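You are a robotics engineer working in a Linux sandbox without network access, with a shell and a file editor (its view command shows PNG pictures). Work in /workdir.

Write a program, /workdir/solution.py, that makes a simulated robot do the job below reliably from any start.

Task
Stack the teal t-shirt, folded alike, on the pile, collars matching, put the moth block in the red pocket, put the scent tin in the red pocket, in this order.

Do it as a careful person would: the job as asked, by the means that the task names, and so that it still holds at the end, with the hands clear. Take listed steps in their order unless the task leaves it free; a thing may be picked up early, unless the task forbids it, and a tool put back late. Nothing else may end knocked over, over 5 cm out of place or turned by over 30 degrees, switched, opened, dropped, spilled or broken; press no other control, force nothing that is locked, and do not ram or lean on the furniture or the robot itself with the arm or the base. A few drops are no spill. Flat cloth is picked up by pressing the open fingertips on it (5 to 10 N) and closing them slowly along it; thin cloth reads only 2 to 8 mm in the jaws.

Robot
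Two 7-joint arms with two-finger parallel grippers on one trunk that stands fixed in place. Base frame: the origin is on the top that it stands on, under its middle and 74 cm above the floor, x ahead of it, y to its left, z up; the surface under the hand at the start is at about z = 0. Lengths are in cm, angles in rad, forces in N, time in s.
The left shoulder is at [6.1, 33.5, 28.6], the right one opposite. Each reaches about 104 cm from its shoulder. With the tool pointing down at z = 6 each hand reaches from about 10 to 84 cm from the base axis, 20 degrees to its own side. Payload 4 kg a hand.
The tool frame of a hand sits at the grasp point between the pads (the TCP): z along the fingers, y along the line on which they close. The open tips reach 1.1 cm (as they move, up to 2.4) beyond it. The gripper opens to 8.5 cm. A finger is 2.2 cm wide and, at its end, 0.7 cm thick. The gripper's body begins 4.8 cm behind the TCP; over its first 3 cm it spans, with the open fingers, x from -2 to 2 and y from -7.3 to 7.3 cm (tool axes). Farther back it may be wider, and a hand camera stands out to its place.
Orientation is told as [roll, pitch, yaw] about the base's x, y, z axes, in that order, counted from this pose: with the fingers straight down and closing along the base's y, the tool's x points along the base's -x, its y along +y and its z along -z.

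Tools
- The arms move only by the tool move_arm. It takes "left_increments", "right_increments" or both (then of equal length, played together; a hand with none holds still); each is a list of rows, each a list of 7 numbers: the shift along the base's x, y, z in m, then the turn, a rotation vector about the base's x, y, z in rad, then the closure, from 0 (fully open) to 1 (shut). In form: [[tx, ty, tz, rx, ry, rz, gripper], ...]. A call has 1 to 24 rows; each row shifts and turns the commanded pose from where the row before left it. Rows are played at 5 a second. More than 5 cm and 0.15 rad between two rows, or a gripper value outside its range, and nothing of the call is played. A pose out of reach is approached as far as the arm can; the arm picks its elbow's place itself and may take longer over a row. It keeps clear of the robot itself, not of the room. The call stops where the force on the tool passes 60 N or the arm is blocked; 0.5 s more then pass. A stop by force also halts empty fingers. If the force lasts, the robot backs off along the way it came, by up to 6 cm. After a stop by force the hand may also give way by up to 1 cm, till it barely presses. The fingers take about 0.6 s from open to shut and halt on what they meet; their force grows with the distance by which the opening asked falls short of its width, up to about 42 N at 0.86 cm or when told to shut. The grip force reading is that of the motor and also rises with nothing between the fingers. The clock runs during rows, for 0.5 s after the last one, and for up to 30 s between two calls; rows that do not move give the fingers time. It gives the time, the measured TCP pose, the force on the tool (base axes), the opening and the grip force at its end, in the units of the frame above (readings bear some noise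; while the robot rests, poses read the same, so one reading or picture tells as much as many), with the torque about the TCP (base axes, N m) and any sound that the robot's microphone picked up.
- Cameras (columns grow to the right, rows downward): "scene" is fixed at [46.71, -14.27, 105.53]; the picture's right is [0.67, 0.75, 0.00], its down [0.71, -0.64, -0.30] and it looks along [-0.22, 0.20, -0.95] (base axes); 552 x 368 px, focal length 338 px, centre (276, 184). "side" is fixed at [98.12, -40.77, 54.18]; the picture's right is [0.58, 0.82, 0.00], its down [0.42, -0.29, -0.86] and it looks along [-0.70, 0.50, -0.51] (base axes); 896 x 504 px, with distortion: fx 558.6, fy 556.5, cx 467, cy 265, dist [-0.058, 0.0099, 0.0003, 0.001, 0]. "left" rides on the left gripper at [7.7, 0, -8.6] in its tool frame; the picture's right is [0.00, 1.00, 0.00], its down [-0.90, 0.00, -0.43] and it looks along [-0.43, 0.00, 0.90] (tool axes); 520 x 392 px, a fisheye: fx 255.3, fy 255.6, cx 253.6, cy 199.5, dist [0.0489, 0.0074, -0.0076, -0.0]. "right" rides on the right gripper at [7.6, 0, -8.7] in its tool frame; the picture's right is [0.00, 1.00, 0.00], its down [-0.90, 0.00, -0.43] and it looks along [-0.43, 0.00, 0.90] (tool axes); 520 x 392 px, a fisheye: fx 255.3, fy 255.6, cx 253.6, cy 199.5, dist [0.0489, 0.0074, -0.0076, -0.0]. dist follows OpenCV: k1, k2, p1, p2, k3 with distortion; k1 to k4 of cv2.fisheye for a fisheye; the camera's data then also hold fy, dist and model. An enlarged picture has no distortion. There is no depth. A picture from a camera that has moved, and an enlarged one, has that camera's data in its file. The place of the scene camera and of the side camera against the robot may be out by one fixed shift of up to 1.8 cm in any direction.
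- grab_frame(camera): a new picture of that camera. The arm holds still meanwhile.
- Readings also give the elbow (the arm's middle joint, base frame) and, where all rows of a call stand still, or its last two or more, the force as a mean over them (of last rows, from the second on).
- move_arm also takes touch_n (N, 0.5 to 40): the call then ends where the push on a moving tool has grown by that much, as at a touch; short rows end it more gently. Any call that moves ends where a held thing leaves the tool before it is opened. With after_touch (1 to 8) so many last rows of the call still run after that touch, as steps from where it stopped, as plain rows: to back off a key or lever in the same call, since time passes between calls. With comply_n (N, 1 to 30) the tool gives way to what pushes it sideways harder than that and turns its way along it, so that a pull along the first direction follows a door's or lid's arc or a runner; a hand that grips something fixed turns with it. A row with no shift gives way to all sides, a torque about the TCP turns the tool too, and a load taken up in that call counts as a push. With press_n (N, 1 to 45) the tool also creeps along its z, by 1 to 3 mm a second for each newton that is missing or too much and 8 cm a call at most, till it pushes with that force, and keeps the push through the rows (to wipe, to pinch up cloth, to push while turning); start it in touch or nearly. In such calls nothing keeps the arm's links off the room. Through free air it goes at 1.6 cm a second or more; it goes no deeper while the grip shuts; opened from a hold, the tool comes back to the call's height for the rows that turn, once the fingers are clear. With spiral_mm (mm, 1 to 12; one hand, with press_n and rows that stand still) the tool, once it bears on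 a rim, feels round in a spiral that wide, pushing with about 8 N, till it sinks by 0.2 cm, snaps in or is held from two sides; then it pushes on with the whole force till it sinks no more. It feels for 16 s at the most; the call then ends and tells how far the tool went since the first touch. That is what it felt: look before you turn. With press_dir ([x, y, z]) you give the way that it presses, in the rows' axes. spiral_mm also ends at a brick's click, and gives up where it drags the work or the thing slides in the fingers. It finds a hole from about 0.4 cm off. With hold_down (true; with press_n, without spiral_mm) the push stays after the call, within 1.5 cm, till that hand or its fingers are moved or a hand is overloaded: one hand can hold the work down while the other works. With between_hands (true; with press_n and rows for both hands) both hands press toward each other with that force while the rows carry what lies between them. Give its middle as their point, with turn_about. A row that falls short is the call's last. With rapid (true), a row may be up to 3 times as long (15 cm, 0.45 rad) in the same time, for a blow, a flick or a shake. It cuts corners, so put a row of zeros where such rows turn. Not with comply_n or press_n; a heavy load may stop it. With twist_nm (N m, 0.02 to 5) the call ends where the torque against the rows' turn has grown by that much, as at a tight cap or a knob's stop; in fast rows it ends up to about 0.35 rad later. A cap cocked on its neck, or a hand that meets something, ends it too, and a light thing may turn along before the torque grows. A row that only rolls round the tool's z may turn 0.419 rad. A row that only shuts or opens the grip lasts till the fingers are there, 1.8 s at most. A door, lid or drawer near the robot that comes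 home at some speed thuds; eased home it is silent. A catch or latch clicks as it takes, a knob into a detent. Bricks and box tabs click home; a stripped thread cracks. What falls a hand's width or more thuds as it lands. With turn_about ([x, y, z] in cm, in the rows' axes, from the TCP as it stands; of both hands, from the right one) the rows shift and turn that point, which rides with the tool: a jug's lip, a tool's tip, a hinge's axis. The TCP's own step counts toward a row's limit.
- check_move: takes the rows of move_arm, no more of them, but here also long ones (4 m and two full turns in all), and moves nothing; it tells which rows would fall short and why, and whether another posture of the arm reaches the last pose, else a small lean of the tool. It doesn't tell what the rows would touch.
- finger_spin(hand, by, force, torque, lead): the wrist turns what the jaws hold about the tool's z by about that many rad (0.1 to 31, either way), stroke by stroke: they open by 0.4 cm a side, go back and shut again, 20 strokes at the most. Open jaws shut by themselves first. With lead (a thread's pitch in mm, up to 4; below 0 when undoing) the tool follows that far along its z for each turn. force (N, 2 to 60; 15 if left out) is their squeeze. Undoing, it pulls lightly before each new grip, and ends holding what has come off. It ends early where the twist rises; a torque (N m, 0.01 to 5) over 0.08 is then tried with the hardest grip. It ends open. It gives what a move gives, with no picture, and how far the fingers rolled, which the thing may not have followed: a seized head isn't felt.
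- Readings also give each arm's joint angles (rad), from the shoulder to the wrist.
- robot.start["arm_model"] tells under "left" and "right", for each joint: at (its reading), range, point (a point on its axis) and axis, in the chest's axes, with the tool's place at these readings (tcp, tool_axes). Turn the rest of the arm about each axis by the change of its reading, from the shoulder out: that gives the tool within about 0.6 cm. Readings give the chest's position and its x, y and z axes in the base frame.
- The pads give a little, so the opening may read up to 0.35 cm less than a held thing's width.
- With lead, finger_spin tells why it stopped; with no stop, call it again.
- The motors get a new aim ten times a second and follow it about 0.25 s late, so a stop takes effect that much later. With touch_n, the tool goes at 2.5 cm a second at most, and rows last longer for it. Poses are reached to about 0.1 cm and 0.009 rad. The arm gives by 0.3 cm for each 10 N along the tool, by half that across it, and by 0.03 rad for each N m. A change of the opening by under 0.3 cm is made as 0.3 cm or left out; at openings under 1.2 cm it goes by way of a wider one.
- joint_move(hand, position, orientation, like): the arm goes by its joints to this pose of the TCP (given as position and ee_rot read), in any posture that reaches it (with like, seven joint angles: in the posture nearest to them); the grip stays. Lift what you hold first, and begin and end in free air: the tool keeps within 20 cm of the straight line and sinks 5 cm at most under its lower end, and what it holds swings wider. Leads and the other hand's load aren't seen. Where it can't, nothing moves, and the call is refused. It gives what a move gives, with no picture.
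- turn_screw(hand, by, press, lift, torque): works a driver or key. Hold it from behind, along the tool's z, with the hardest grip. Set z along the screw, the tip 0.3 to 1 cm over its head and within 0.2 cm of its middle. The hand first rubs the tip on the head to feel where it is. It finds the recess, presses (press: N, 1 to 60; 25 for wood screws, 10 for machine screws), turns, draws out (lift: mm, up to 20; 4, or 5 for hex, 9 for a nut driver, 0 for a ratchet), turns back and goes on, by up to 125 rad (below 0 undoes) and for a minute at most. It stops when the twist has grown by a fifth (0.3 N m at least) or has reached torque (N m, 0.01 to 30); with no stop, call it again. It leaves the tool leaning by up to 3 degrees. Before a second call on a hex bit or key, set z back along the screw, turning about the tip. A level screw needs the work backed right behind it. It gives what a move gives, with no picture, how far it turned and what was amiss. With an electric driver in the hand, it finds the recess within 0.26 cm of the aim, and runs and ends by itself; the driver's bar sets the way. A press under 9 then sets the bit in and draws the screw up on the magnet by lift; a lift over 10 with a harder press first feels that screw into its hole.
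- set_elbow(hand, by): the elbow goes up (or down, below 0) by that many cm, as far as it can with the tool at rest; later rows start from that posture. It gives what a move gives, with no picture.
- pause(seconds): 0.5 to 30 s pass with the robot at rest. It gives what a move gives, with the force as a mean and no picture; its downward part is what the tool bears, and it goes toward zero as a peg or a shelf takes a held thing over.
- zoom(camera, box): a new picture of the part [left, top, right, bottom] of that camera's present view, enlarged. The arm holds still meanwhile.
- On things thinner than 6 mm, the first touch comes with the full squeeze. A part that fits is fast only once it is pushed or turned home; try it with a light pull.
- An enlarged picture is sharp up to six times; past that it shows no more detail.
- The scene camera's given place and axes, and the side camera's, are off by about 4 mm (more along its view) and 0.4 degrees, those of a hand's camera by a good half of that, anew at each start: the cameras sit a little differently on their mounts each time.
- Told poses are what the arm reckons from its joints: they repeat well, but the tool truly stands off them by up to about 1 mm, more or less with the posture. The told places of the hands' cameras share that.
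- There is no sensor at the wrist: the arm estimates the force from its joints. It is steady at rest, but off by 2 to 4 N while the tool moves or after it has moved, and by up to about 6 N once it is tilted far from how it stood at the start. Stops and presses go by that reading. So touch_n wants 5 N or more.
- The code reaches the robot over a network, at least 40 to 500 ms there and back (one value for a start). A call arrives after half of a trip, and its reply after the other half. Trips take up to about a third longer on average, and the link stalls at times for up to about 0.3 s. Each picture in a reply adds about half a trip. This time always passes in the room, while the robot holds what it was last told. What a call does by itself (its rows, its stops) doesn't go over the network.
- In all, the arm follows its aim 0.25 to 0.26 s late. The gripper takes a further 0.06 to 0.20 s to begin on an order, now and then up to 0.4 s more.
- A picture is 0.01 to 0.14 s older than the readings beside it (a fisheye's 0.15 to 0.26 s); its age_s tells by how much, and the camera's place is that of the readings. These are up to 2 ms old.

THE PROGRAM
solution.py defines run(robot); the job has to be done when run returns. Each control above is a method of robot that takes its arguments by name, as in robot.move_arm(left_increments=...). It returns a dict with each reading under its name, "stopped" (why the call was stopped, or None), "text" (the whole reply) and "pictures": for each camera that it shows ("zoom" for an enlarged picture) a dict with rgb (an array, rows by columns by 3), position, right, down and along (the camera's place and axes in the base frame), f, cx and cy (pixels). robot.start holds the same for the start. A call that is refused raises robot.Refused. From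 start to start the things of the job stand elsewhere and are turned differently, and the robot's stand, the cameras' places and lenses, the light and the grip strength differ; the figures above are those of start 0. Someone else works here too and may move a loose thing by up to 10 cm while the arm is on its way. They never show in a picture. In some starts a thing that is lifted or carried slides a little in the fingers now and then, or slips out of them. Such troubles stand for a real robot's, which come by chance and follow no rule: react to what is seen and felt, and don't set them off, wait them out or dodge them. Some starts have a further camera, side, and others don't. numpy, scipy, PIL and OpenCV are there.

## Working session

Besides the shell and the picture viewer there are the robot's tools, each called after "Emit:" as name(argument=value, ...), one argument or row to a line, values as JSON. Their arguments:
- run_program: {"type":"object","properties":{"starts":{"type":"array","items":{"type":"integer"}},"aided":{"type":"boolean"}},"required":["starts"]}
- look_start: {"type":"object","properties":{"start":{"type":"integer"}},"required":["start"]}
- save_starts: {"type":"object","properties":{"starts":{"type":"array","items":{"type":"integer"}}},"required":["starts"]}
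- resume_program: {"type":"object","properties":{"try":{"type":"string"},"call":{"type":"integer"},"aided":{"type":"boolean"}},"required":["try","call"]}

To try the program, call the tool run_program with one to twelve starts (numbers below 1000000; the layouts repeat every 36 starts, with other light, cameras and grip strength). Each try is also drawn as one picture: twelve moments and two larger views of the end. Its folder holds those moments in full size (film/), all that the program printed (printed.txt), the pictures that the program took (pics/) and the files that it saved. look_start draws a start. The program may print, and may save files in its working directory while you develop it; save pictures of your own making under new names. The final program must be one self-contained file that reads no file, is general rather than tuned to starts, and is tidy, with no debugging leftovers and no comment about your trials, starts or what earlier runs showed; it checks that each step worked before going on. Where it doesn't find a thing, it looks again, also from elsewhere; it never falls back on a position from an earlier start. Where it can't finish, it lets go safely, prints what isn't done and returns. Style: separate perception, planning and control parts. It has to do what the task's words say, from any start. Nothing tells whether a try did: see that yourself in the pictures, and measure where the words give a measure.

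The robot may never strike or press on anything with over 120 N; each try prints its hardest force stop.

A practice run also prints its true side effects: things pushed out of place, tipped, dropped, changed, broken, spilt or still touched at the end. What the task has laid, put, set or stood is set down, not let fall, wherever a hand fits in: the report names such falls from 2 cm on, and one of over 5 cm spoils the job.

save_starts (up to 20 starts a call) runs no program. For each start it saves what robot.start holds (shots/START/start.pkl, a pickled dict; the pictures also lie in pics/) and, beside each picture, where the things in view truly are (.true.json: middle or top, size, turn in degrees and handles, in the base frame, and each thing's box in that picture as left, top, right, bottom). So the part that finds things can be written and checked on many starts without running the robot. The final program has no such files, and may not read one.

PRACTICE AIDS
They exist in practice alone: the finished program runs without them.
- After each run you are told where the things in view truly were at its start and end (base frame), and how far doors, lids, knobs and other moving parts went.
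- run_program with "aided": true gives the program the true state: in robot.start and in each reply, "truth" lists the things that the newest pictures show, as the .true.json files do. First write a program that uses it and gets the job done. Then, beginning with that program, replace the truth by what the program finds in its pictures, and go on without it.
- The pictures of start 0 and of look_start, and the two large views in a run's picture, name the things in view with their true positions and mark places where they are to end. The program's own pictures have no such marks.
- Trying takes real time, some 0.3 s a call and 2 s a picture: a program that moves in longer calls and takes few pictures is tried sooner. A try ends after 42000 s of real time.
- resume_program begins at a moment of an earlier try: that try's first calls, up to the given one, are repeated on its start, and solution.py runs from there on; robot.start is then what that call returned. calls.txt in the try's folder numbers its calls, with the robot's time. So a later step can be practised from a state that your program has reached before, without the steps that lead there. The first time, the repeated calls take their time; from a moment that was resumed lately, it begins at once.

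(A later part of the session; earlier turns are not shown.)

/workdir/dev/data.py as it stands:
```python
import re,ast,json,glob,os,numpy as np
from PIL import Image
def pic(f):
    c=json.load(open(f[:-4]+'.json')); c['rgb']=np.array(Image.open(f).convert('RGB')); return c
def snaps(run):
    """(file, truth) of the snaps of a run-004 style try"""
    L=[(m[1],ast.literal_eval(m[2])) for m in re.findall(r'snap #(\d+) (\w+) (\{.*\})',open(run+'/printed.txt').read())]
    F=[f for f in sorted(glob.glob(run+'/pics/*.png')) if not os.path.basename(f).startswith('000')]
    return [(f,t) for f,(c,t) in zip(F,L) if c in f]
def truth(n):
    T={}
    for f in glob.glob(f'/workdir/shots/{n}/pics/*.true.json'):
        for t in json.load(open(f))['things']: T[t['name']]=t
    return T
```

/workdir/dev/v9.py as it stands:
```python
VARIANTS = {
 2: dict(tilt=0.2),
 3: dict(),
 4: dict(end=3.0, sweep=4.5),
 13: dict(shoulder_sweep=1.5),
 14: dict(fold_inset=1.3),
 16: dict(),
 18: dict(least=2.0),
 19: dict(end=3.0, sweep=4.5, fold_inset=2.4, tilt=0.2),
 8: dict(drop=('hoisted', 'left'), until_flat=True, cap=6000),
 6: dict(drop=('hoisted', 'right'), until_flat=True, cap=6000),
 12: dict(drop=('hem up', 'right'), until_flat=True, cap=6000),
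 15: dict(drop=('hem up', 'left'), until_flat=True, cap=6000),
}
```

```bash
cd /workdir; cat dev/tail.py; cat dev/true.py; cat dev/rep.py; cat dev/edges.py; ls runs | tr '\n' ' '
```

```text
# ============================ development only ============================
import os as _os, time as _time, traceback as _tb, inspect as _inspect
VARIANTS = {}
#VARIANTS#
_START = int(_os.getcwd().split('start')[-1].split('_')[0])
TUNE.update(VARIANTS.get(_START, {}))
_LOG = open('log.txt', 'w')
def _log(*a): print(*a, file=_LOG, flush=True)
class _Spy:
    def __init__(s, robot): s.r = robot; s.start = robot.start; s.Refused = robot.Refused; s.n = 0; s.t0 = _time.time(); s.clock = robot.start['clock']; s.pics = 0; s.job = None
    def __getattr__(s, name):
        def call(**kw):
            s.n += 1; t = _time.time()
            if t - s.t0 > TUNE.get('cap', 5200): raise RuntimeError('time cap')
            who = [f.function for f in _inspect.stack(0)[1:9] if f.function not in ('follow', 'run', '_run', '<lambda>', 'advance_shirt', 'stack_shirt', '<module>')][:3]
            try: r = getattr(s.r, name)(**kw)
            except s.Refused as e:
                _log(f'#{s.n} {name} {who} REFUSED {e}'); raise
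            head = f"#{s.n} [{_time.time()-s.t0:.0f}s] {'<'.join(who)} {name} real {_time.time()-t:.0f}"
            if name in ('grab_frame', 'zoom'):
                T = {x['name']: x for x in r.get('truth') or []}
                _log(head, kw, {k: {a: b for a, b in v.items() if a in ('centre', 'own_corners', 'neck', 'top_z', 'lies_open', 'yaw', 'corners')} for k, v in T.items() if k[:4] in ('teal', 'moth', 'scen')})
                return r
            if 'clock' in r:
                line = ''
                for h in HANDS:
                    if kw.get('hand') == h or h + '_increments' in kw:
                        line += f" | {h[0]} {np.round(r[h+'_position'],1).tolist()} w {r[h+'_grip_width']} g {r[h+'_gripper_force']} F {r[h+'_ft_force']} q {np.round(r[h+'_joint angles'],1).tolist()}".replace(', ', ' ')
                _log(head, f"sim {r['clock']-s.clock:.1f}", 'STOP ' + str(r['stopped']) if r['stopped'] else '', line); s.clock = r['clock']
                for l in r['text'].split('\n'):
                    if l and not l.startswith(('clock', 'left_', 'right_', 'chest')) and 'joints allow' not in l: _log('    !', l[:300])
            return r
        return call
def _save(name, view, z):
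    cv2.imwrite(name + '.png', (view.map(z)[..., ::-1] * 205).clip(0, 255).astype(np.uint8))
_see = Job.see_shirt
def _see_shirt(self):
    view, outline = _see(self); self.k = getattr(self, 'k', 0) + 1; _save(f'shirt{self.k}', view, 0.3)
    h = self.flat and find_hem(outline, self.flat.yaw, 21)
    _log('PACKET', self.flat and find_packet(outline, self.flat.yaw))
    _log('SHIRT', self.k, h, h and side_edges(outline, h, 2, 41)[::12, 1:].round(1).T.tolist()); return view, outline
Job.see_shirt = _see_shirt
def _shot(self, name):
    r = self.arms.robot; cam = 'side' if 'side' in r.start['pictures'] else 'scene'
    cv2.imwrite(f'{name}_side.png', r.grab_frame(camera=cam)['pictures'][cam]['rgb'][..., ::-1])
def _zoom(self, name, hand, point, half):
    v = self.arms.look(hand); u = v.pixels(point); box = [int(max(0, u[0] - half)), int(max(0, u[1] - half)), int(min(520, u[0] + half)), int(min(392, u[1] + half))]
    cv2.imwrite(name + '_zoom.png', self.arms.robot.zoom(camera=hand, box=box)['pictures']['zoom']['rgb'][..., ::-1]); return v
def _low_look(self, name):
    p = self.pile; self.arms.swing('right', reaching('right', Pose(p.at(-12, -12), 14.0, p.yaw + 0.8, 0.9 * unit(p.yaw + 0.8), FULL_GAP)))
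    _zoom(self, name + '_low', 'right', np.r_[p.origin, PILE_TOP], 150)
def _top_look(self, name):
    self.look_down('right', self.pile.origin, 34.0); v = _zoom(self, name, 'right', np.r_[self.pile.origin, PILE_TOP], 115); _save(name, v, PILE_TOP + 1)
    o = find_shirt(v, 6.2); l = self.pile.local(o); _log('MISFITS', name, self.pile, (np.array([-l[:, 0].min() - 12.1, l[:, 0].max() - 11.1, -l[:, 1].min() - 9.6, l[:, 1].max() - 9.6]).round(1), round(area(o)), find_fault(v, self.pile)))
def _hook(self, name):
    _log('HOOK', name); a = self.arms
    drop = TUNE.get('drop')
    if drop and drop[0] == name:
        TUNE['drop'] = None; a.follow({drop[1]: a.pose(drop[1]).moved(rise=0.3, gap=4.0)}, counts=(3,)); raise Trouble('dropped on purpose')
    if name == 'hanging':
        v = a.look('right'); _save('hanging', v, POCKET_RIM); _log('POCKET', self.pocket, find_pocket(v), find_pocket_by_end(v, self.pocket.yaw))
    if name in ('strip', 'packet'): _zoom(self, name, 'left', np.r_[self.shirt_at, 0], 130)
    if name in ('hanging', 'turning', 'laid') or name == 'hoisted' and not self.is_untouched: _shot(self, name + str(getattr(self, 'k', '') if name == 'hoisted' else ''))
    if name == 'stacked': _top_look(self, name)
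    if name == 'patted':
        _top_look(self, name); _low_look(self, name)
        if not TUNE.get('redo') and not TUNE.get('may_redo'): globals()['find_fault'] = lambda *a: None
        if TUNE.pop('redo', None): self.take_off_pile(); raise Trouble('redo on purpose')
Job.hook = _hook
_fold = Job.fold_side
def _fold_side(self, *a):
    if TUNE.get('until_flat') and not TUNE.get('drop') and not TUNE.get('redo'): raise RuntimeError('far enough')
    _fold(self, *a)
Job.fold_side = _fold_side
_site = choose_folding_site
def choose_folding_site(table):
    s = _site(table); _log('SITE', s.origin, round(s.yaw, 2), 'far', round(table.far), 'left', round(table.left)); return s
_run = run
def run(robot):
    _log('TUNE', TUNE)
    try: _run(_Spy(robot))
    except Exception:
        _log(_tb.format_exc()); print(_tb.format_exc()[-120:])
import sys,json,glob,ast,re; sys.path[:0]=['/workdir','/workdir/dev']
import data, numpy as np
EXTRA={3:([55.4,-38.1],89),4:([52.6,-45.3],81)}
for d in sorted(glob.glob(f'/workdir/runs/{sys.argv[1]}_start*'),key=lambda d:int(d.split('start')[-1])):
    s=int(d.split('start')[-1]); o=data.truth(s%36).get('folded orange t-shirt'); c0,y0=(o['centre'][:2],o['yaw']) if o else EXTRA[s%36]
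    y=np.radians(y0-90); R=np.array([[np.cos(y),np.sin(y)],[-np.sin(y),np.cos(y)]]); loc=lambda p:((np.array(p)[...,:2]-c0)@R.T)
    L=open(d+'/log.txt').read().split('\n'); tab=''; w=[]
    for l in L:
        if "'teal t-shirt': {" in l: t=ast.literal_eval(l[l.index("{'teal"):])['teal t-shirt']
        if l.startswith('PACKET Frame'): tab='x'.join(re.findall(r'(?:length|width)=np.float64\((\d+\.\d)',l))
        if 'carry<take_packet' in l or ('carry<double' in l and ' sim 1.' in l): w+=re.findall(r' w ([\d.]+)',l)
        if l.startswith('MISFITS'):
            m=re.search(r'origin=array\(\[ *([-\d.]+) *, *([-\d.]+) *\]\), yaw=np.float64\(([-\d.e]+)\), length=np.float64\(([\d.]+)\), width=np.float64\(([\d.]+)',l)
            C=loc(t['corners']); C=C[np.lexsort((C[:,1]>0,C[:,0]>0))]
            print(f'{s:3} {l.split()[1][:4]}',C.round(1).tolist(),f'W {C[1,1]-C[0,1]:.1f} {C[3,1]-C[2,1]:.1f} neck',loc(t['neck']).round(1).tolist(),'lowz',min(c[2] for c in t['corners']+t['own_corners']),
                  *(['| pile err',loc([float(m[1]),float(m[2])]).round(1).tolist(),round(float(m[3])-y,2),round(float(m[4]),1),round(float(m[5]),1),'tab',tab,*w] if 'patted' in l else []))
import sys,re,glob,ast,numpy as np
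for d in sorted(glob.glob(f'/workdir/runs/{sys.argv[1]}_start*'),key=lambda d:int(d.split('start')[-1])):
    L=open(d+'/log.txt').read().split('\n'); out=d.split('_')[-1]; T=None; zs=''
    for l in L:
        if "'teal t-shirt': {" in l:
            try: T=ast.literal_eval(l[l.index("{'teal"):])['teal t-shirt']
            except Exception: pass
        if l.startswith('SHIRT') and T:
            w=re.search(r'width=np.float64\(([\d.]+)',l); zs+=f" {float(w[1]):.1f}/{T['top_z']}" if w else ' -'
        if l.startswith('MISFITS'):
            m=re.search(r'origin=array\(\[ *([-\d.]+) *, *([-\d.]+) *\]\), yaw=np.float64\(([-\d.e]+)',l); o=np.array([float(m[1]),float(m[2])]); y=float(m[3]); R=np.array([[np.cos(y),np.sin(y)],[-np.sin(y),np.cos(y)]])
            loc=lambda p:((np.array(p)[...,:2]-o)@R.T).round(1).tolist()
            out+=f"{zs}\n    {l.split()[1]} top {T['top_z']} {l[l.rindex('(array')+7:].replace('np.float64','')} hem {loc(T['own_corners'][:2])} neck {loc(T['neck'])}"; zs=''
    print(out+zs, 'real', re.findall(r'\[(\d+)s\]',' '.join(L))[-1])
import sys,re,glob,numpy as np,cv2,os
sys.path[:0]=['/workdir/dev']; os.makedirs('/workdir/tmp/dry_start0',exist_ok=True); os.chdir('/workdir/tmp/dry_start0'); sys.path.insert(0,'/workdir')
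import solution as S
class V:
    def __init__(s,f): s.m=cv2.imread(f)[...,::-1].astype(np.float32)/205
    def map(s,z): return s.m
    mask=S.View.mask; hidden=S.View.hidden
np.set_printoptions(linewidth=200,suppress=True,precision=1,floatmode='fixed')
if __name__=='__main__':
  for d in sorted(glob.glob(f'/workdir/runs/{sys.argv[1]}_start*'),key=lambda d:int(d.split('start')[-1])):
    try:
        yaw=float(re.search(r'SITE \[.*\] ([\d.]+)',open(d+'/log.txt').read())[1])
        o=[S.find_shirt(V(f'{d}/shirt{k}.png'),.3) for k in (3,4,5)]; f=S.find_hem(o[0],yaw,21)
        def e(o,c): E=S.side_edges(o,f,1,42); return np.interp([3,12,22,30,35,38.5],E[:,0],E[:,c])
        def tips(o):
            l=f.local(o); return np.array([l[m][l[m,0].argmax()] for m in (l[:,1]>0,l[:,1]<0)])
        print(f"{d.split('start')[-1]:>2} len {f.length:.1f} R1",e(o[1],2),'R2',e(o[2],2),'L2',e(o[2],1),'tips',tips(o[0])[:,1],tips(o[2])[:,1])
    except Exception as x: print(d,x)
002_start0 003_start3 003_start6 003_start8 004_start0 004_start11 004_start18 004_start3 004_start4 004_start6 004_start8 004_start9 005_start0 005_start1 005_start13 005_start14 005_start17 005_start19 005_start2 005_start3 005_start4 005_start5 005_start7 005_start9 006_start0 006_start1 006_start14 006_start19 006_start2 006_start3 006_start4 006_start5 006_start6 006_start7 006_start8 006_start9 007_start0 007_start1 007_start10 007_start11 007_start12 007_start15 007_start16 007_start18 007_start3 007_start5 007_start7 007_start9 008_start0 008_start1 008_start10 008_start11 008_start13 008_start16 008_start17 008_start18 008_start3 008_start5 008_start7 008_start9 009_start12 009_start13 009_start14 009_start15 009_start16 009_start18 009_start19 009_start2 009_start3 009_start4 009_start6 009_start8 
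```

```bash
cd /workdir; python3 dev/true.py 009 | cut -c1-220; ls runs/009_start3; cat runs/009_start3/printed.txt | cut -c1-220 | head -80
```

```text
  2 stac [[-9.0, -9.4], [-9.0, 10.1], [10.9, -8.8], [11.2, 9.3]] W 19.5 18.1 neck [-9.8, 1.0] lowz 5.4
  2 patt [[-9.0, -9.7], [-9.1, 10.0], [10.8, -8.8], [11.3, 9.1]] W 19.7 17.9 neck [-10.3, 0.8] lowz 5.2 | pile err [0.7, 0.3] -0.0 21.5 18.1 tab 21.6x18.5 0.36 0.28 0.76 0.72
  3 stac [[-8.7, -8.1], [-7.5, 12.3], [11.1, -8.0], [12.3, 9.7]] W 20.3 17.7 neck [-8.9, 2.7] lowz 5.4
  3 patt [[-8.3, -8.2], [-7.5, 12.5], [10.9, -8.3], [12.3, 9.7]] W 20.7 18.0 neck [-9.3, 2.9] lowz 5.3 | pile err [-0.0, 0.5] -0.0 21.2 17.6 tab 22.4x18.9 0.72 0.76
  4 stac [[-7.6, -11.2], [-6.7, 11.7], [12.1, -8.6], [11.1, 8.2]] W 22.9 16.9 neck [-9.7, -0.1] lowz 2.8
  4 patt [[-7.9, -11.4], [-7.7, 10.5], [11.7, -9.0], [10.9, 8.2]] W 21.9 17.2 neck [-10.0, -0.2] lowz 2.7 | pile err [0.3, -0.4] -0.0 21.6 17.8 tab 22.6x18.6 0.26 0.32 0.7 0.61
 13 stac [[-9.7, -9.4], [-8.4, 11.1], [9.9, -9.6], [11.8, 7.9]] W 20.6 17.5 neck [-9.7, 0.8] lowz 5.4
 13 patt [[-9.9, -9.5], [-8.4, 11.4], [9.5, -9.9], [11.8, 7.8]] W 20.9 17.7 neck [-10.2, 0.9] lowz 5.0 | pile err [0.4, 0.3] -0.01 21.6 17.7 tab 21.8x18.3 0.44 0.67
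 14 stac [[-8.7, -11.1], [-8.6, 10.5], [9.8, -9.6], [10.8, 8.2]] W 21.6 17.8 neck [-10.4, 0.1] lowz 5.6
 14 patt [[-8.7, -11.3], [-8.4, 10.9], [10.4, -9.2], [10.9, 8.3]] W 22.3 17.5 neck [-10.2, 0.2] lowz 5.3 | pile err [0.3, -0.1] -0.01 21.4 17.7 tab 21.1x18.4 0.37 0.25 0.59 0.71
 16 stac [[-9.3, -10.7], [-9.3, 10.3], [9.8, -9.2], [9.9, 8.3]] W 21.0 17.5 neck [-10.7, 0.3] lowz 4.9
 16 patt [[-9.3, -10.7], [-9.3, 10.5], [10.0, -9.3], [10.1, 8.2]] W 21.2 17.5 neck [-10.8, 0.2] lowz 4.7 | pile err [0.1, 0.1] -0.02 21.1 17.2 tab 21.0x17.9 0.32 0.4 0.64 0.72
 18 stac [[-8.6, -10.4], [-9.1, 9.7], [11.3, -8.6], [11.7, 7.9]] W 20.1 16.5 neck [-9.4, 0.2] lowz 5.6
 18 patt [[-8.7, -10.6], [-9.3, 9.8], [11.1, -8.7], [11.7, 7.9]] W 20.4 16.6 neck [-10.1, 0.3] lowz 5.6 | pile err [0.2, 0.0] -0.01 21.4 17.7 tab 21.7x18.0 0.32 0.36 0.68 0.68 0.59 0.68
 19 stac [[-9.2, -9.8], [-7.7, 11.0], [11.7, -9.7], [12.2, 8.4]] W 20.9 18.1 neck [-9.3, 0.7] lowz 5.5
 19 patt [[-9.2, -10.1], [-7.9, 11.1], [11.8, -9.6], [12.0, 8.3]] W 21.3 17.9 neck [-9.6, 0.6] lowz 5.4 | pile err [0.6, -0.2] -0.02 21.6 18.3 tab 23.0x18.4 0.45 0.45 0.76 0.67
calls.txt
film
film.png
hanging.png
hanging_side.png
laid_side.png
log.txt
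packet_zoom.png
patted.png
patted_low_zoom.png
patted_zoom.png
pics
printed.txt
shirt1.png
shirt2.png
shirt3.png
shirt4.png
shirt5.png
shirt6.png
solution.py
stacked.png
stacked_zoom.png
strip_zoom.png
Done.
```

```bash
cd /workdir; python3 montage.py tmp/m1.png 4 480 $(for s in 2 3 4 13 14 16 18 19; do echo runs/009_start$s/patted_zoom.png; done); python3 montage.py tmp/m3.png 4 480 $(for s in 2 3 4 13 14 16 18 19; do echo runs/009_start$s/packet_zoom.png; done); python3 dev/true.py 008 | grep patt | cut -c1-200; diff tmp/src_008/2_planning.py src/2_planning.py | head -120
```

```text
  0 patt [[-8.9, -9.7], [-10.1, 9.7], [10.6, -8.8], [9.3, 9.7]] W 19.4 18.5 neck [-10.7, 1.1] lowz 5.3 | pile err [0.2, 0.4] -0.01 21.6 17.8 tab 21.4x18.1 0.3 0.22
  1 patt [[-9.5, -9.6], [-10.4, 9.6], [9.7, -8.1], [9.2, 8.8]] W 19.1 16.9 neck [-11.5, 0.5] lowz 5.5 | pile err [-0.1, 0.1] -0.01 21.3 17.7 tab 21.6x18.3 0.32 0.26
  3 patt [[-10.1, -10.7], [-10.5, 11.7], [10.1, -8.5], [10.0, 8.8]] W 22.4 17.3 neck [-10.4, 2.3] lowz 1.8 | pile err [-0.0, 0.3] -0.01 21.2 18.0 tab 21.8x18.9 0.25 0.25
  5 patt [[-12.2, -8.6], [-12.4, 8.2], [7.4, -8.2], [7.3, 8.8]] W 16.8 16.9 neck [-12.2, 0.1] lowz 3.4 | pile err [0.1, -0.6] -0.01 21.5 18.1 tab 42.5x17.0
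  7 patt [[-10.5, -7.4], [-10.6, 9.7], [10.5, -7.6], [10.3, 8.7]] W 17.1 16.4 neck [-11.4, 1.7] lowz 5.0 | pile err [0.2, 0.2] -0.01 21.2 17.6 tab 42.3x16.5
  9 patt [[-9.3, -10.5], [-10.2, 9.6], [9.7, -9.0], [10.6, 8.4]] W 20.1 17.4 neck [-10.9, 0.9] lowz 4.9 | pile err [0.5, 0.1] -0.01 21.5 17.6 tab 21.2x17.8 0.32 0.25
 10 patt [[-12.4, -8.2], [-11.5, 10.9], [7.9, -7.7], [7.7, 10.0]] W 19.1 17.6 neck [-11.8, 1.5] lowz 2.7 | pile err [0.4, 0.1] -0.01 21.3 17.4 tab 42.1x15.6
 13 patt [[-9.2, -11.4], [-7.3, 17.4], [10.1, -7.8], [8.0, 9.7]] W 28.7 17.5 neck [-10.3, 0.3] lowz 0.9 | pile err [0.4, 0.3] -0.01 21.6 17.9 tab 20.9x18.4 0.33 0.18
 16 patt [[-9.8, -9.8], [-9.7, 11.5], [9.7, -8.3], [9.9, 9.1]] W 21.3 17.4 neck [-10.9, 1.9] lowz 4.1 | pile err [0.1, 0.2] -0.02 21.1 17.4 tab 20.5x18.8 0.32 0.24
 17 patt [[-12.6, -5.2], [-12.2, 9.5], [7.0, -5.4], [7.6, 10.9]] W 14.6 16.3 neck [-10.6, 2.1] lowz 3.2 | pile err [0.2, 0.1] -0.01 21.3 17.6 tab 42.6x17.1
11,13c11,12
< TUNE = dict(method='table', bite=2.5, tilt=0.4, spread=2.2, goal=0.2, sleeve_turn=(0, 0), sleeve_sweep=(5.0, 3.0),
<             corner_sweep=(3.0, 1.5), end=(1.1, 2.4), hem_slack=0.4, cup=0.0, press=7.0, inset=0.7, brush=False,
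<             fold_bite=2.0, fold_inset=1.8, fold_sweep=1.5, fold_z=1.9, arc=0.9, dip=1.2, pats=True)
---
> TUNE = dict(bite=2.7, inset=0.9, spread=2.0, end=2.4, sweep=3.0, fold_bite=2.8, fold_inset=1.8, fold_sweep=2.0, reach=2.4,
>             fold_spread=0.3, tilt=0.0, shoulder_sweep=2.5)
82c81
<     return (span > 25.5) & (span < 71.5) & (radius > 14) & (wrist > np.cos(1.9))
---
>     return (span > 26.3) & (span < 71.5) & (radius > 14) & (wrist > np.cos(1.9))
92c91,92
<     """The pose with as much more lean as the arm needs: along `axis` if that serves, else outward."""
---
>     """The pose with as much more lean as the arm needs (along `axis` if that serves, else outward),
>     and turned no farther than the wrist can."""
96c96,98
<             return pose.but(lean=pose.lean + amount * way)
---
>             lean = pose.lean + amount * way
>             out = bearing(hand, pose.xy - WRIST_TO_TIP * np.sinc(norm(lean) / np.pi) * lean)
>             return pose.but(lean=lean, heading=np.clip(pose.heading, out - WRIST_TURN, out + WRIST_TURN))
104c106
< def plan_pinch(hand, anchor, inward, gap, near_heading, tilt=0.0):
---
> def plan_pinch(hand, anchor, inward, gap, near_heading):
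110c112
<     pose = Pose(anchor - unit(inward) * gap / 2, 0.5, heading, tilt * unit(heading), gap)
---
>     pose = Pose(anchor - unit(inward) * gap / 2, 0.5, heading, gap=gap)
130,131c132,133
< def plan_single_pinch(outline, table):
<     """One hand and its pinch near the cloth's edge, as clear of other things as can be."""
---
> def plan_single_pinch(outline, table, favoured):
>     """One hand and its pinch at an end of the cloth, towards the `favoured` side and clear of other things."""
134,136c136,138
<     points = outline + 2.5 * inward
<     best = np.argmax(np.minimum(table.room(points), 6) + 0.1 * norm(offsets))
<     hand = 'left' if points[best, 1] > 0 else 'right'
---
>     points = outline + 1.8 * inward
>     best = np.argmax(3 * np.minimum(table.room(points), 4) + 0.3 * norm(offsets) + offsets @ favoured)
>     hand = 'left' if points[best, 1] > -20 else 'right'
171,172c173
< def plan_fold_pinches(outline, packet):
<     """Both cameras are on the right, so the left hand leans away to make room for its own."""
---
> def plan_fold_pinches(outline, packet, bite):
175,177c176,177
<         anchor = corner_of(outline, packet, 1, side) - TUNE['fold_bite'] * packet.along - TUNE['fold_inset'] * side * packet.across
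<         pinches[hand] = plan_pinch(hand, anchor, packet.yaw + np.pi, TUNE['fold_bite'] + 2.0, packet.yaw - np.pi / 2,
<                                    0.4 * (hand == 'left'))
---
>         anchor = corner_of(outline, packet, 1, side) - bite * packet.along - TUNE['fold_inset'] * side * packet.across
>         pinches[hand] = plan_pinch(hand, anchor, packet.yaw + np.pi, bite + 2.0, packet.yaw + side * np.pi / 2)
209,210c209,210
< def plan_drag(held, way):
<     """Draw the hanging shirt along the lane, leftward (way 1) or rightward, while letting it down."""
---
> def plan_drag(held, shift):
>     """Draw the hanging shirt along the lane (leftward if `shift` is positive) while letting it down."""
212,214c212,214
<     stops = [abreast(held, middle + [0, 4 * way], facing, span, held['left'].z - 7, 0),
<              abreast(held, middle + [0, 33 * way], facing, min(span - 1, 38), 3, 0)]
<     stops[-1]['right'] = reaching('right', stops[-1]['right'].but(lean=np.array([0, 0.35 * max(way, 0)])))
---
>     stops = [abreast(held, middle + [0, 0.12 * shift], facing, span, held['left'].z - 7, 0),
>              abreast(held, middle + [0, shift], facing, min(span - 1, 38), 3, 0)]
>     stops[-1]['right'] = reaching('right', stops[-1]['right'].but(lean=np.array([0, 0.35 * (shift > 0)])))
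218,221c218,222
< def plan_trail(hand, held, lane):
<     """Lift the shirt clear with one hand and trail it out along the lane, towards that hand's side."""
<     first, last = [lane + [-6, 6], lane + [-6, 44]][::SIDE[hand]]
<     stops = ((held.xy, 54), (first, 54), (0.9 * first + 0.1 * last, 43), (last, 2))
---
> def plan_trail(hand, held, table):
>     """Lift the shirt clear with one hand and trail it out leftward along the lane."""
>     first = choose_lane(table) + [-6, 4]
>     last = np.array([first[0], min(first[1] + (54 if hand == 'left' else 42), table.left - 5)])
>     stops = ((held.xy, 40), (first, 55), (0.93 * first + 0.07 * last, 46), (0.1 * first + 0.9 * last, 4), (last, 1.5))
288,289c289,293
<     """Arcs that turn one side of the shirt over, so that its fold lies `half_width` from the middle."""
<     slack = {'right': TUNE['hem_slack'], 'left': 2.0}
---
>     """Arcs that turn one side of the shirt over, so that its fold lies `half_width` from the middle.
> 
>     The second side ends higher, so as not to disturb the first."""
>     slack = {'right': 0.4, 'left': 2.0}
>     end = TUNE['end'] if side > 0 else 1.1
296,298c300,301
<             rise = max(0.8 * radius, 2.5) * np.sin(phase) + TUNE['end'][side > 0] * phase / np.pi
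<             turn = TUNE['sleeve_turn'][side > 0] * (hand == 'left') * (1 - np.cos(phase)) / 2
<             stops[-1][hand] = reaching(hand, pose.moved(shift, rise + 0.6 * turn, lean=pose.lean + turn * side * shirt.across))
---
>             rise = max(0.8 * radius, 2.5) * np.sin(phase) + end * phase / np.pi
>             stops[-1][hand] = reaching(hand, pose.moved(shift, rise))
308,312d310
< def drawing(hand, pose, way):
<     """A release in which the fingers open a little and are drawn off the cloth's edge."""
<     return [pose.moved(way * shift, rise, gap=2.2) for shift, rise in ((0.5, 0.3), (4.5, 1.0), (6, 7))]
< 
< 
321c319
<         heading = facing + side * (np.pi / 2 - bend * SLANT + TUNE['cup'] * (1 - abs(bend)))
---
>         heading = facing + side * (np.pi / 2 - bend * SLANT)
323,324c321
<         ahead = min(facing - 0.95, bearing(hand, xy)) if hand == 'left' else facing + 0.95
<         lying = TUNE['tilt'] * unit(ahead) if bend > 0 else held[hand].lean
---
>         lying = TUNE['tilt'] * unit(facing - side * 0.6) if bend > 0 else held[hand].lean
333,334c330,331
<     end = fold - size + strip.length - start - 1.25
<     top = TUNE['arc'] * (start - fold)
---
>     end = fold - size + strip.length - start - TUNE['reach']
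>     top = 0.85 * (start - fold)
338c335,336
<     return [by_shoulders(held, strip.at(station, across), strip.yaw - bend * skew, z, bend) for station, z, bend in stops]
```

View /workdir/tmp/m1.png

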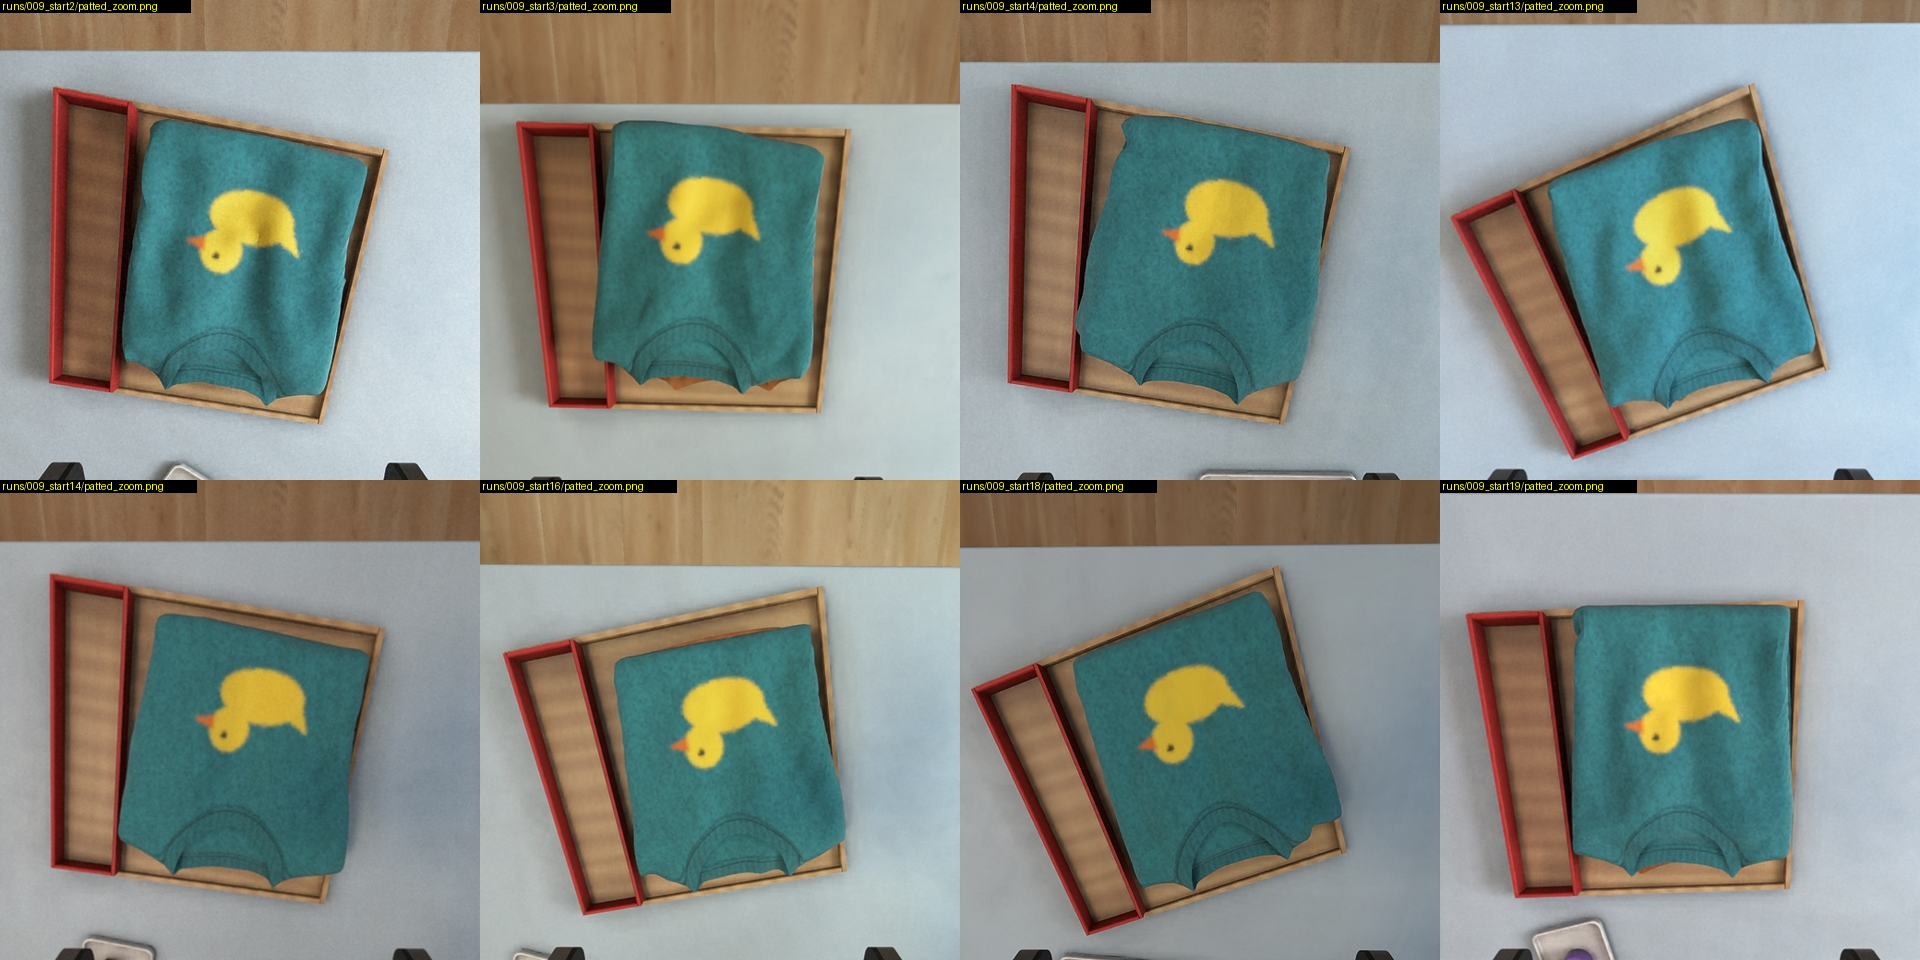

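View /workdir/tmp/m3.png

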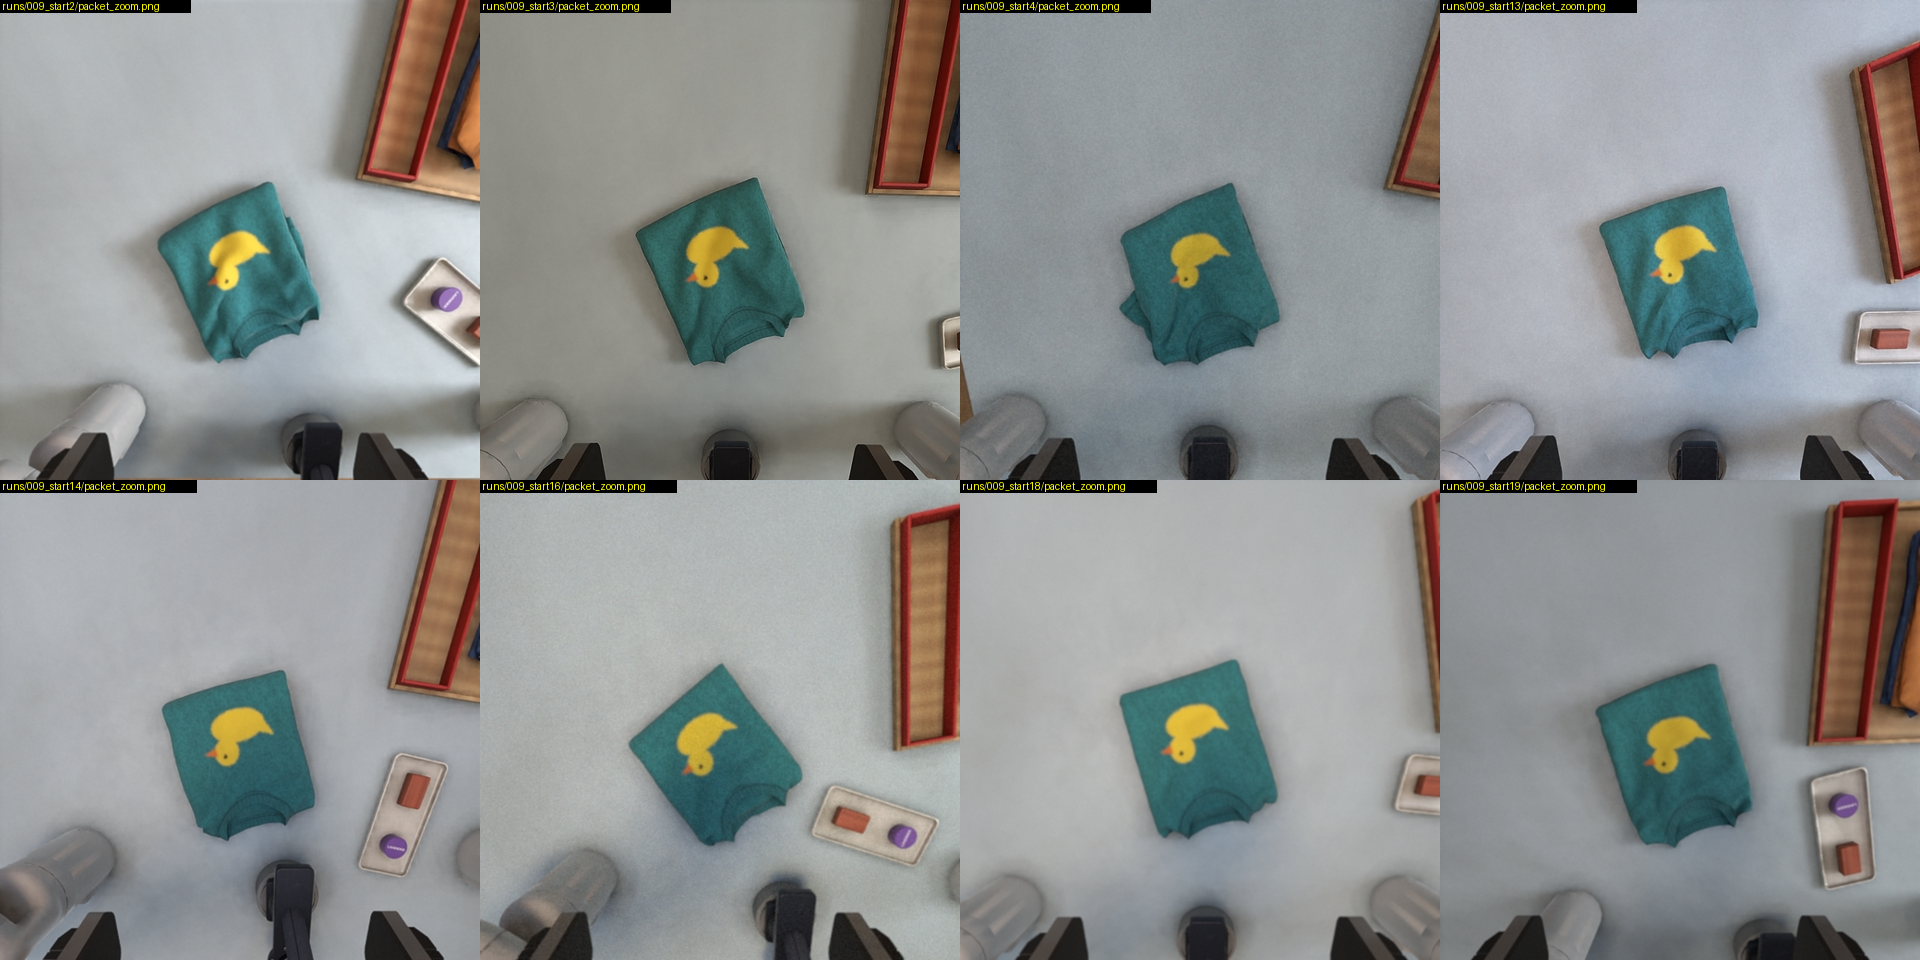

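```bash
cd /workdir; python3 dev/build.py dev dev/v9.py; python3 dev/edges.py 008; python3 dev/edges.py 009; grep -n "goal" tmp/src_008/4_job.py; cat dev/v8.py; python3 montage.py tmp/m1.png 4 480 $(for s in 3 14 16 18; do echo runs/009_start$s/hanging_side.png; done) $(for s in 3 14 16 18; do echo runs/009_start$s/laid_side.png; done)
```

```text
 0 len 42.4 R1 [-8.6 -8.8 -8.8 -8.7 -8.8 -8.8] R2 [-8.4 -8.6 -8.8 -8.7 -8.8 -8.8] L2 [9.1 9.1 8.7 8.2 8.3 7.9] tips [ 5.7 -4.4] [ 5.7 -4.3]
 1 len 42.1 R1 [-8.8 -9.0 -8.8 -8.5 -8.7 -8.8] R2 [-8.5 -8.9 -8.6 -8.5 -8.6 -8.7] L2 [8.3 8.7 8.6 8.5 8.6 8.4] tips [ 5.2 -4.3] [ 5.2 -4.3]
 3 len 43.3 R1 [ -9.3  -9.8  -9.7  -9.9 -10.3 -10.6] R2 [ -9.1  -9.5  -9.4  -9.8 -10.2 -10.4] L2 [7.8 8.1 8.3 8.1 7.9 7.3] tips [ 5.1 -4.7] [ 5.1 -5.1]
 5 len 42.1 R1 [-7.2 -7.7 -7.9 -8.1 -8.5 -8.5] R2 [-7.2 -7.7 -7.9 -8.0 -8.3 -8.5] L2 [8.7 9.0 9.0 8.9 9.0 8.9] tips [ 5.3 -4.5] [ 5.3 -4.9]
 7 len 42.5 R1 [-8.5 -8.6 -8.4 -8.4 -8.6 -8.6] R2 [-8.5 -8.6 -8.4 -8.3 -8.6 -8.6] L2 [7.6 8.0 8.1 8.2 8.1 8.1] tips [ 6.0 -4.2] [ 6.0 -4.3]
 9 len 42.7 R1 [-9.1 -9.1 -8.8 -8.6 -8.7 -8.9] R2 [-9.1 -9.0 -8.8 -8.5 -8.6 -8.9] L2 [7.5 7.9 8.2 8.1 8.3 8.1] tips [ 5.0 -4.8] [ 5.1 -5.0]
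10 len 42.5 R1 [-8.1 -8.2 -8.0 -8.1 -8.4 -8.4] R2 [-7.9 -7.8 -7.6 -7.9 -8.2 -8.2] L2 [6.3 7.0 7.8 7.5 7.7 7.6] tips [ 5.4 -4.8] [ 5.2 -4.8]
11 len 42.2 R1 [-8.1 -8.3 -8.3 -8.3 -8.3 -8.4] R2 [-7.8 -8.3 -8.3 -8.2 -8.3 -8.2] L2 [7.9 8.3 8.1 8.0 8.1 8.1] tips [ 5.3 -4.7] [ 4.9 -4.6]
13 len 42.4 R1 [-8.9 -9.0 -8.9 -8.9 -9.0 -9.1] R2 [-8.4 -8.6 -8.6 -8.7 -8.8 -8.9] L2 [8.0 8.3 8.2 8.2 8.3 8.3] tips [ 5.4 -4.7] [ 5.5 -4.5]
16 len 42.1 R1 [-8.1 -8.5 -8.7 -8.8 -9.1 -9.1] R2 [-7.8 -8.4 -8.7 -8.8 -9.0 -9.0] L2 [8.7 8.7 8.7 8.4 8.5 8.0] tips [ 4.9 -4.7] [ 4.9 -5.1]
17 len 42.6 R1 [-7.8 -8.1 -8.1 -8.0 -9.1 -9.9] R2 [-7.6 -7.9 -8.1 -8.0 -9.3 -9.9] L2 [8.1 8.7 8.9 8.7 8.8 8.7] tips [ 5.7 -4.3] [ 5.7 -4.9]
18 len 42.4 R1 [-8.7 -8.8 -8.4 -8.4 -8.4 -8.4] R2 [-8.5 -8.6 -8.3 -8.2 -8.3 -8.3] L2 [7.8 7.9 7.9 7.8 7.9 7.9] tips [ 5.4 -4.7] [ 5.3 -4.9]
 2 len 42.3 R1 [-8.2 -8.6 -8.4 -8.3 -8.6 -8.7] R2 [-8.1 -8.5 -8.3 -8.3 -8.6 -8.7] L2 [8.5 8.9 8.8 8.7 8.8 8.5] tips [ 5.3 -4.9] [ 5.0 -5.0]
 3 len 43.5 R1 [-9.1 -9.3 -9.2 -9.1 -9.4 -9.5] R2 [-8.9 -9.2 -9.0 -9.0 -9.2 -9.4] L2 [9.1 9.1 8.8 8.7 8.7 8.6] tips [ 4.8 -5.4] [ 4.9 -5.4]
 4 len 43.1 R1 [ -8.2  -8.6  -8.7  -8.8  -9.4 -10.3] R2 [ -8.2  -8.5  -8.6  -8.7  -9.4 -10.2] L2 [8.9 9.1 9.0 8.8 9.0 9.0] tips [ 4.9 -4.9] [ 4.8 -5.1]
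/workdir/runs/009_start6 'NoneType' object has no attribute 'length'
/workdir/runs/009_start8 'NoneType' object has no attribute 'length'
/workdir/runs/009_start12 'NoneType' object has no attribute 'length'
13 len 42.3 R1 [-7.4 -8.0 -8.0 -8.0 -8.0 -8.2] R2 [-7.3 -7.9 -8.0 -8.0 -8.0 -8.2] L2 [9.7 9.8 9.4 9.4 9.4 9.0] tips [ 5.3 -4.2] [ 5.3 -4.4]
14 len 42.6 R1 [-7.8 -8.3 -8.1 -8.2 -8.6 -8.7] R2 [-7.8 -8.2 -8.1 -8.2 -8.6 -8.8] L2 [7.9 8.9 9.0 8.9 9.0 8.6] tips [ 5.5 -3.8] [ 5.6 -4.0]
/workdir/runs/009_start15 'NoneType' object has no attribute 'length'
16 len 41.9 R1 [-7.1 -7.8 -8.0 -8.5 -9.0 -9.3] R2 [-7.0 -7.6 -7.8 -8.4 -8.9 -9.2] L2 [9.0 8.9 8.8 8.7 8.7 8.5] tips [ 4.8 -5.1] [ 4.7 -5.0]
18 len 42.4 R1 [-8.2 -8.6 -8.6 -8.5 -9.0 -9.0] R2 [-8.2 -8.5 -8.5 -8.4 -8.8 -8.9] L2 [8.4 8.6 8.8 8.6 8.7 8.5] tips [ 5.4 -4.2] [ 5.4 -4.3]
19 len 43.2 R1 [-8.2 -8.5 -8.1 -8.1 -8.1 -8.2] R2 [-8.1 -8.4 -8.2 -8.1 -8.2 -8.3] L2 [8.8 9.0 9.0 8.8 8.9 8.8] tips [ 4.7 -5.4] [ 4.7 -5.1]
250:        goal = self.pile.width + TUNE['goal']
258:                self.fold_side(outline, shirt, -1, goal / 2 - 0.2)
260:            if shirt.width > goal + 3.5 and self.flat.width:
262:                self.fold_side(outline, body, 1, goal / 2 - 0.2)
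265:            if strip and abs(strip.width - goal) < 3.5:
272:        if packet and abs(packet.length - self.pile.length - 1.5) < 4 and abs(packet.width - goal) < 4:
VARIANTS = {
 0: dict(),
 1: dict(sleeve_turn=(0.6, 0.6), fold_bite=2.8),
 3: dict(sleeve_turn=(0, 0.6), arc=0.6, fold_sweep=0.0),
 9: dict(fold_bite=2.8, fold_inset=1.2, fold_sweep=2.5, fold_z=2.3),
 16: dict(dip=0.0),
 11: dict(sleeve_turn=(0.6, 0), arc=0.6, fold_inset=2.6, bite=2.2, inset=0.4),
 18: dict(end=(1.1, 3.0), sleeve_sweep=(5.0, 4.5), fold_bite=1.4, arc=0.75),
 13: dict(end=(1.6, 3.0), fold_sweep=0.0, fold_z=1.4, bite=2.8),
 5: dict(method='direct', goal=-0.4, cup=0.4, bite=2.7, inset=0.9, brush=True, hem_slack=0.0, sleeve_turn=(0, 0.6)),
 7: dict(method='direct', goal=-0.4, cup=0.4, bite=2.7, inset=0.9, hem_slack=0.0, sleeve_turn=(0.6, 0)),
 10: dict(method='direct', goal=-0.4, cup=0.3, bite=2.7, inset=0.9, brush=True, hem_slack=0.0),
 17: dict(method='direct', goal=-0.4, cup=0.3, bite=3.0, inset=1.1, brush=True, hem_slack=0.0),
}
```

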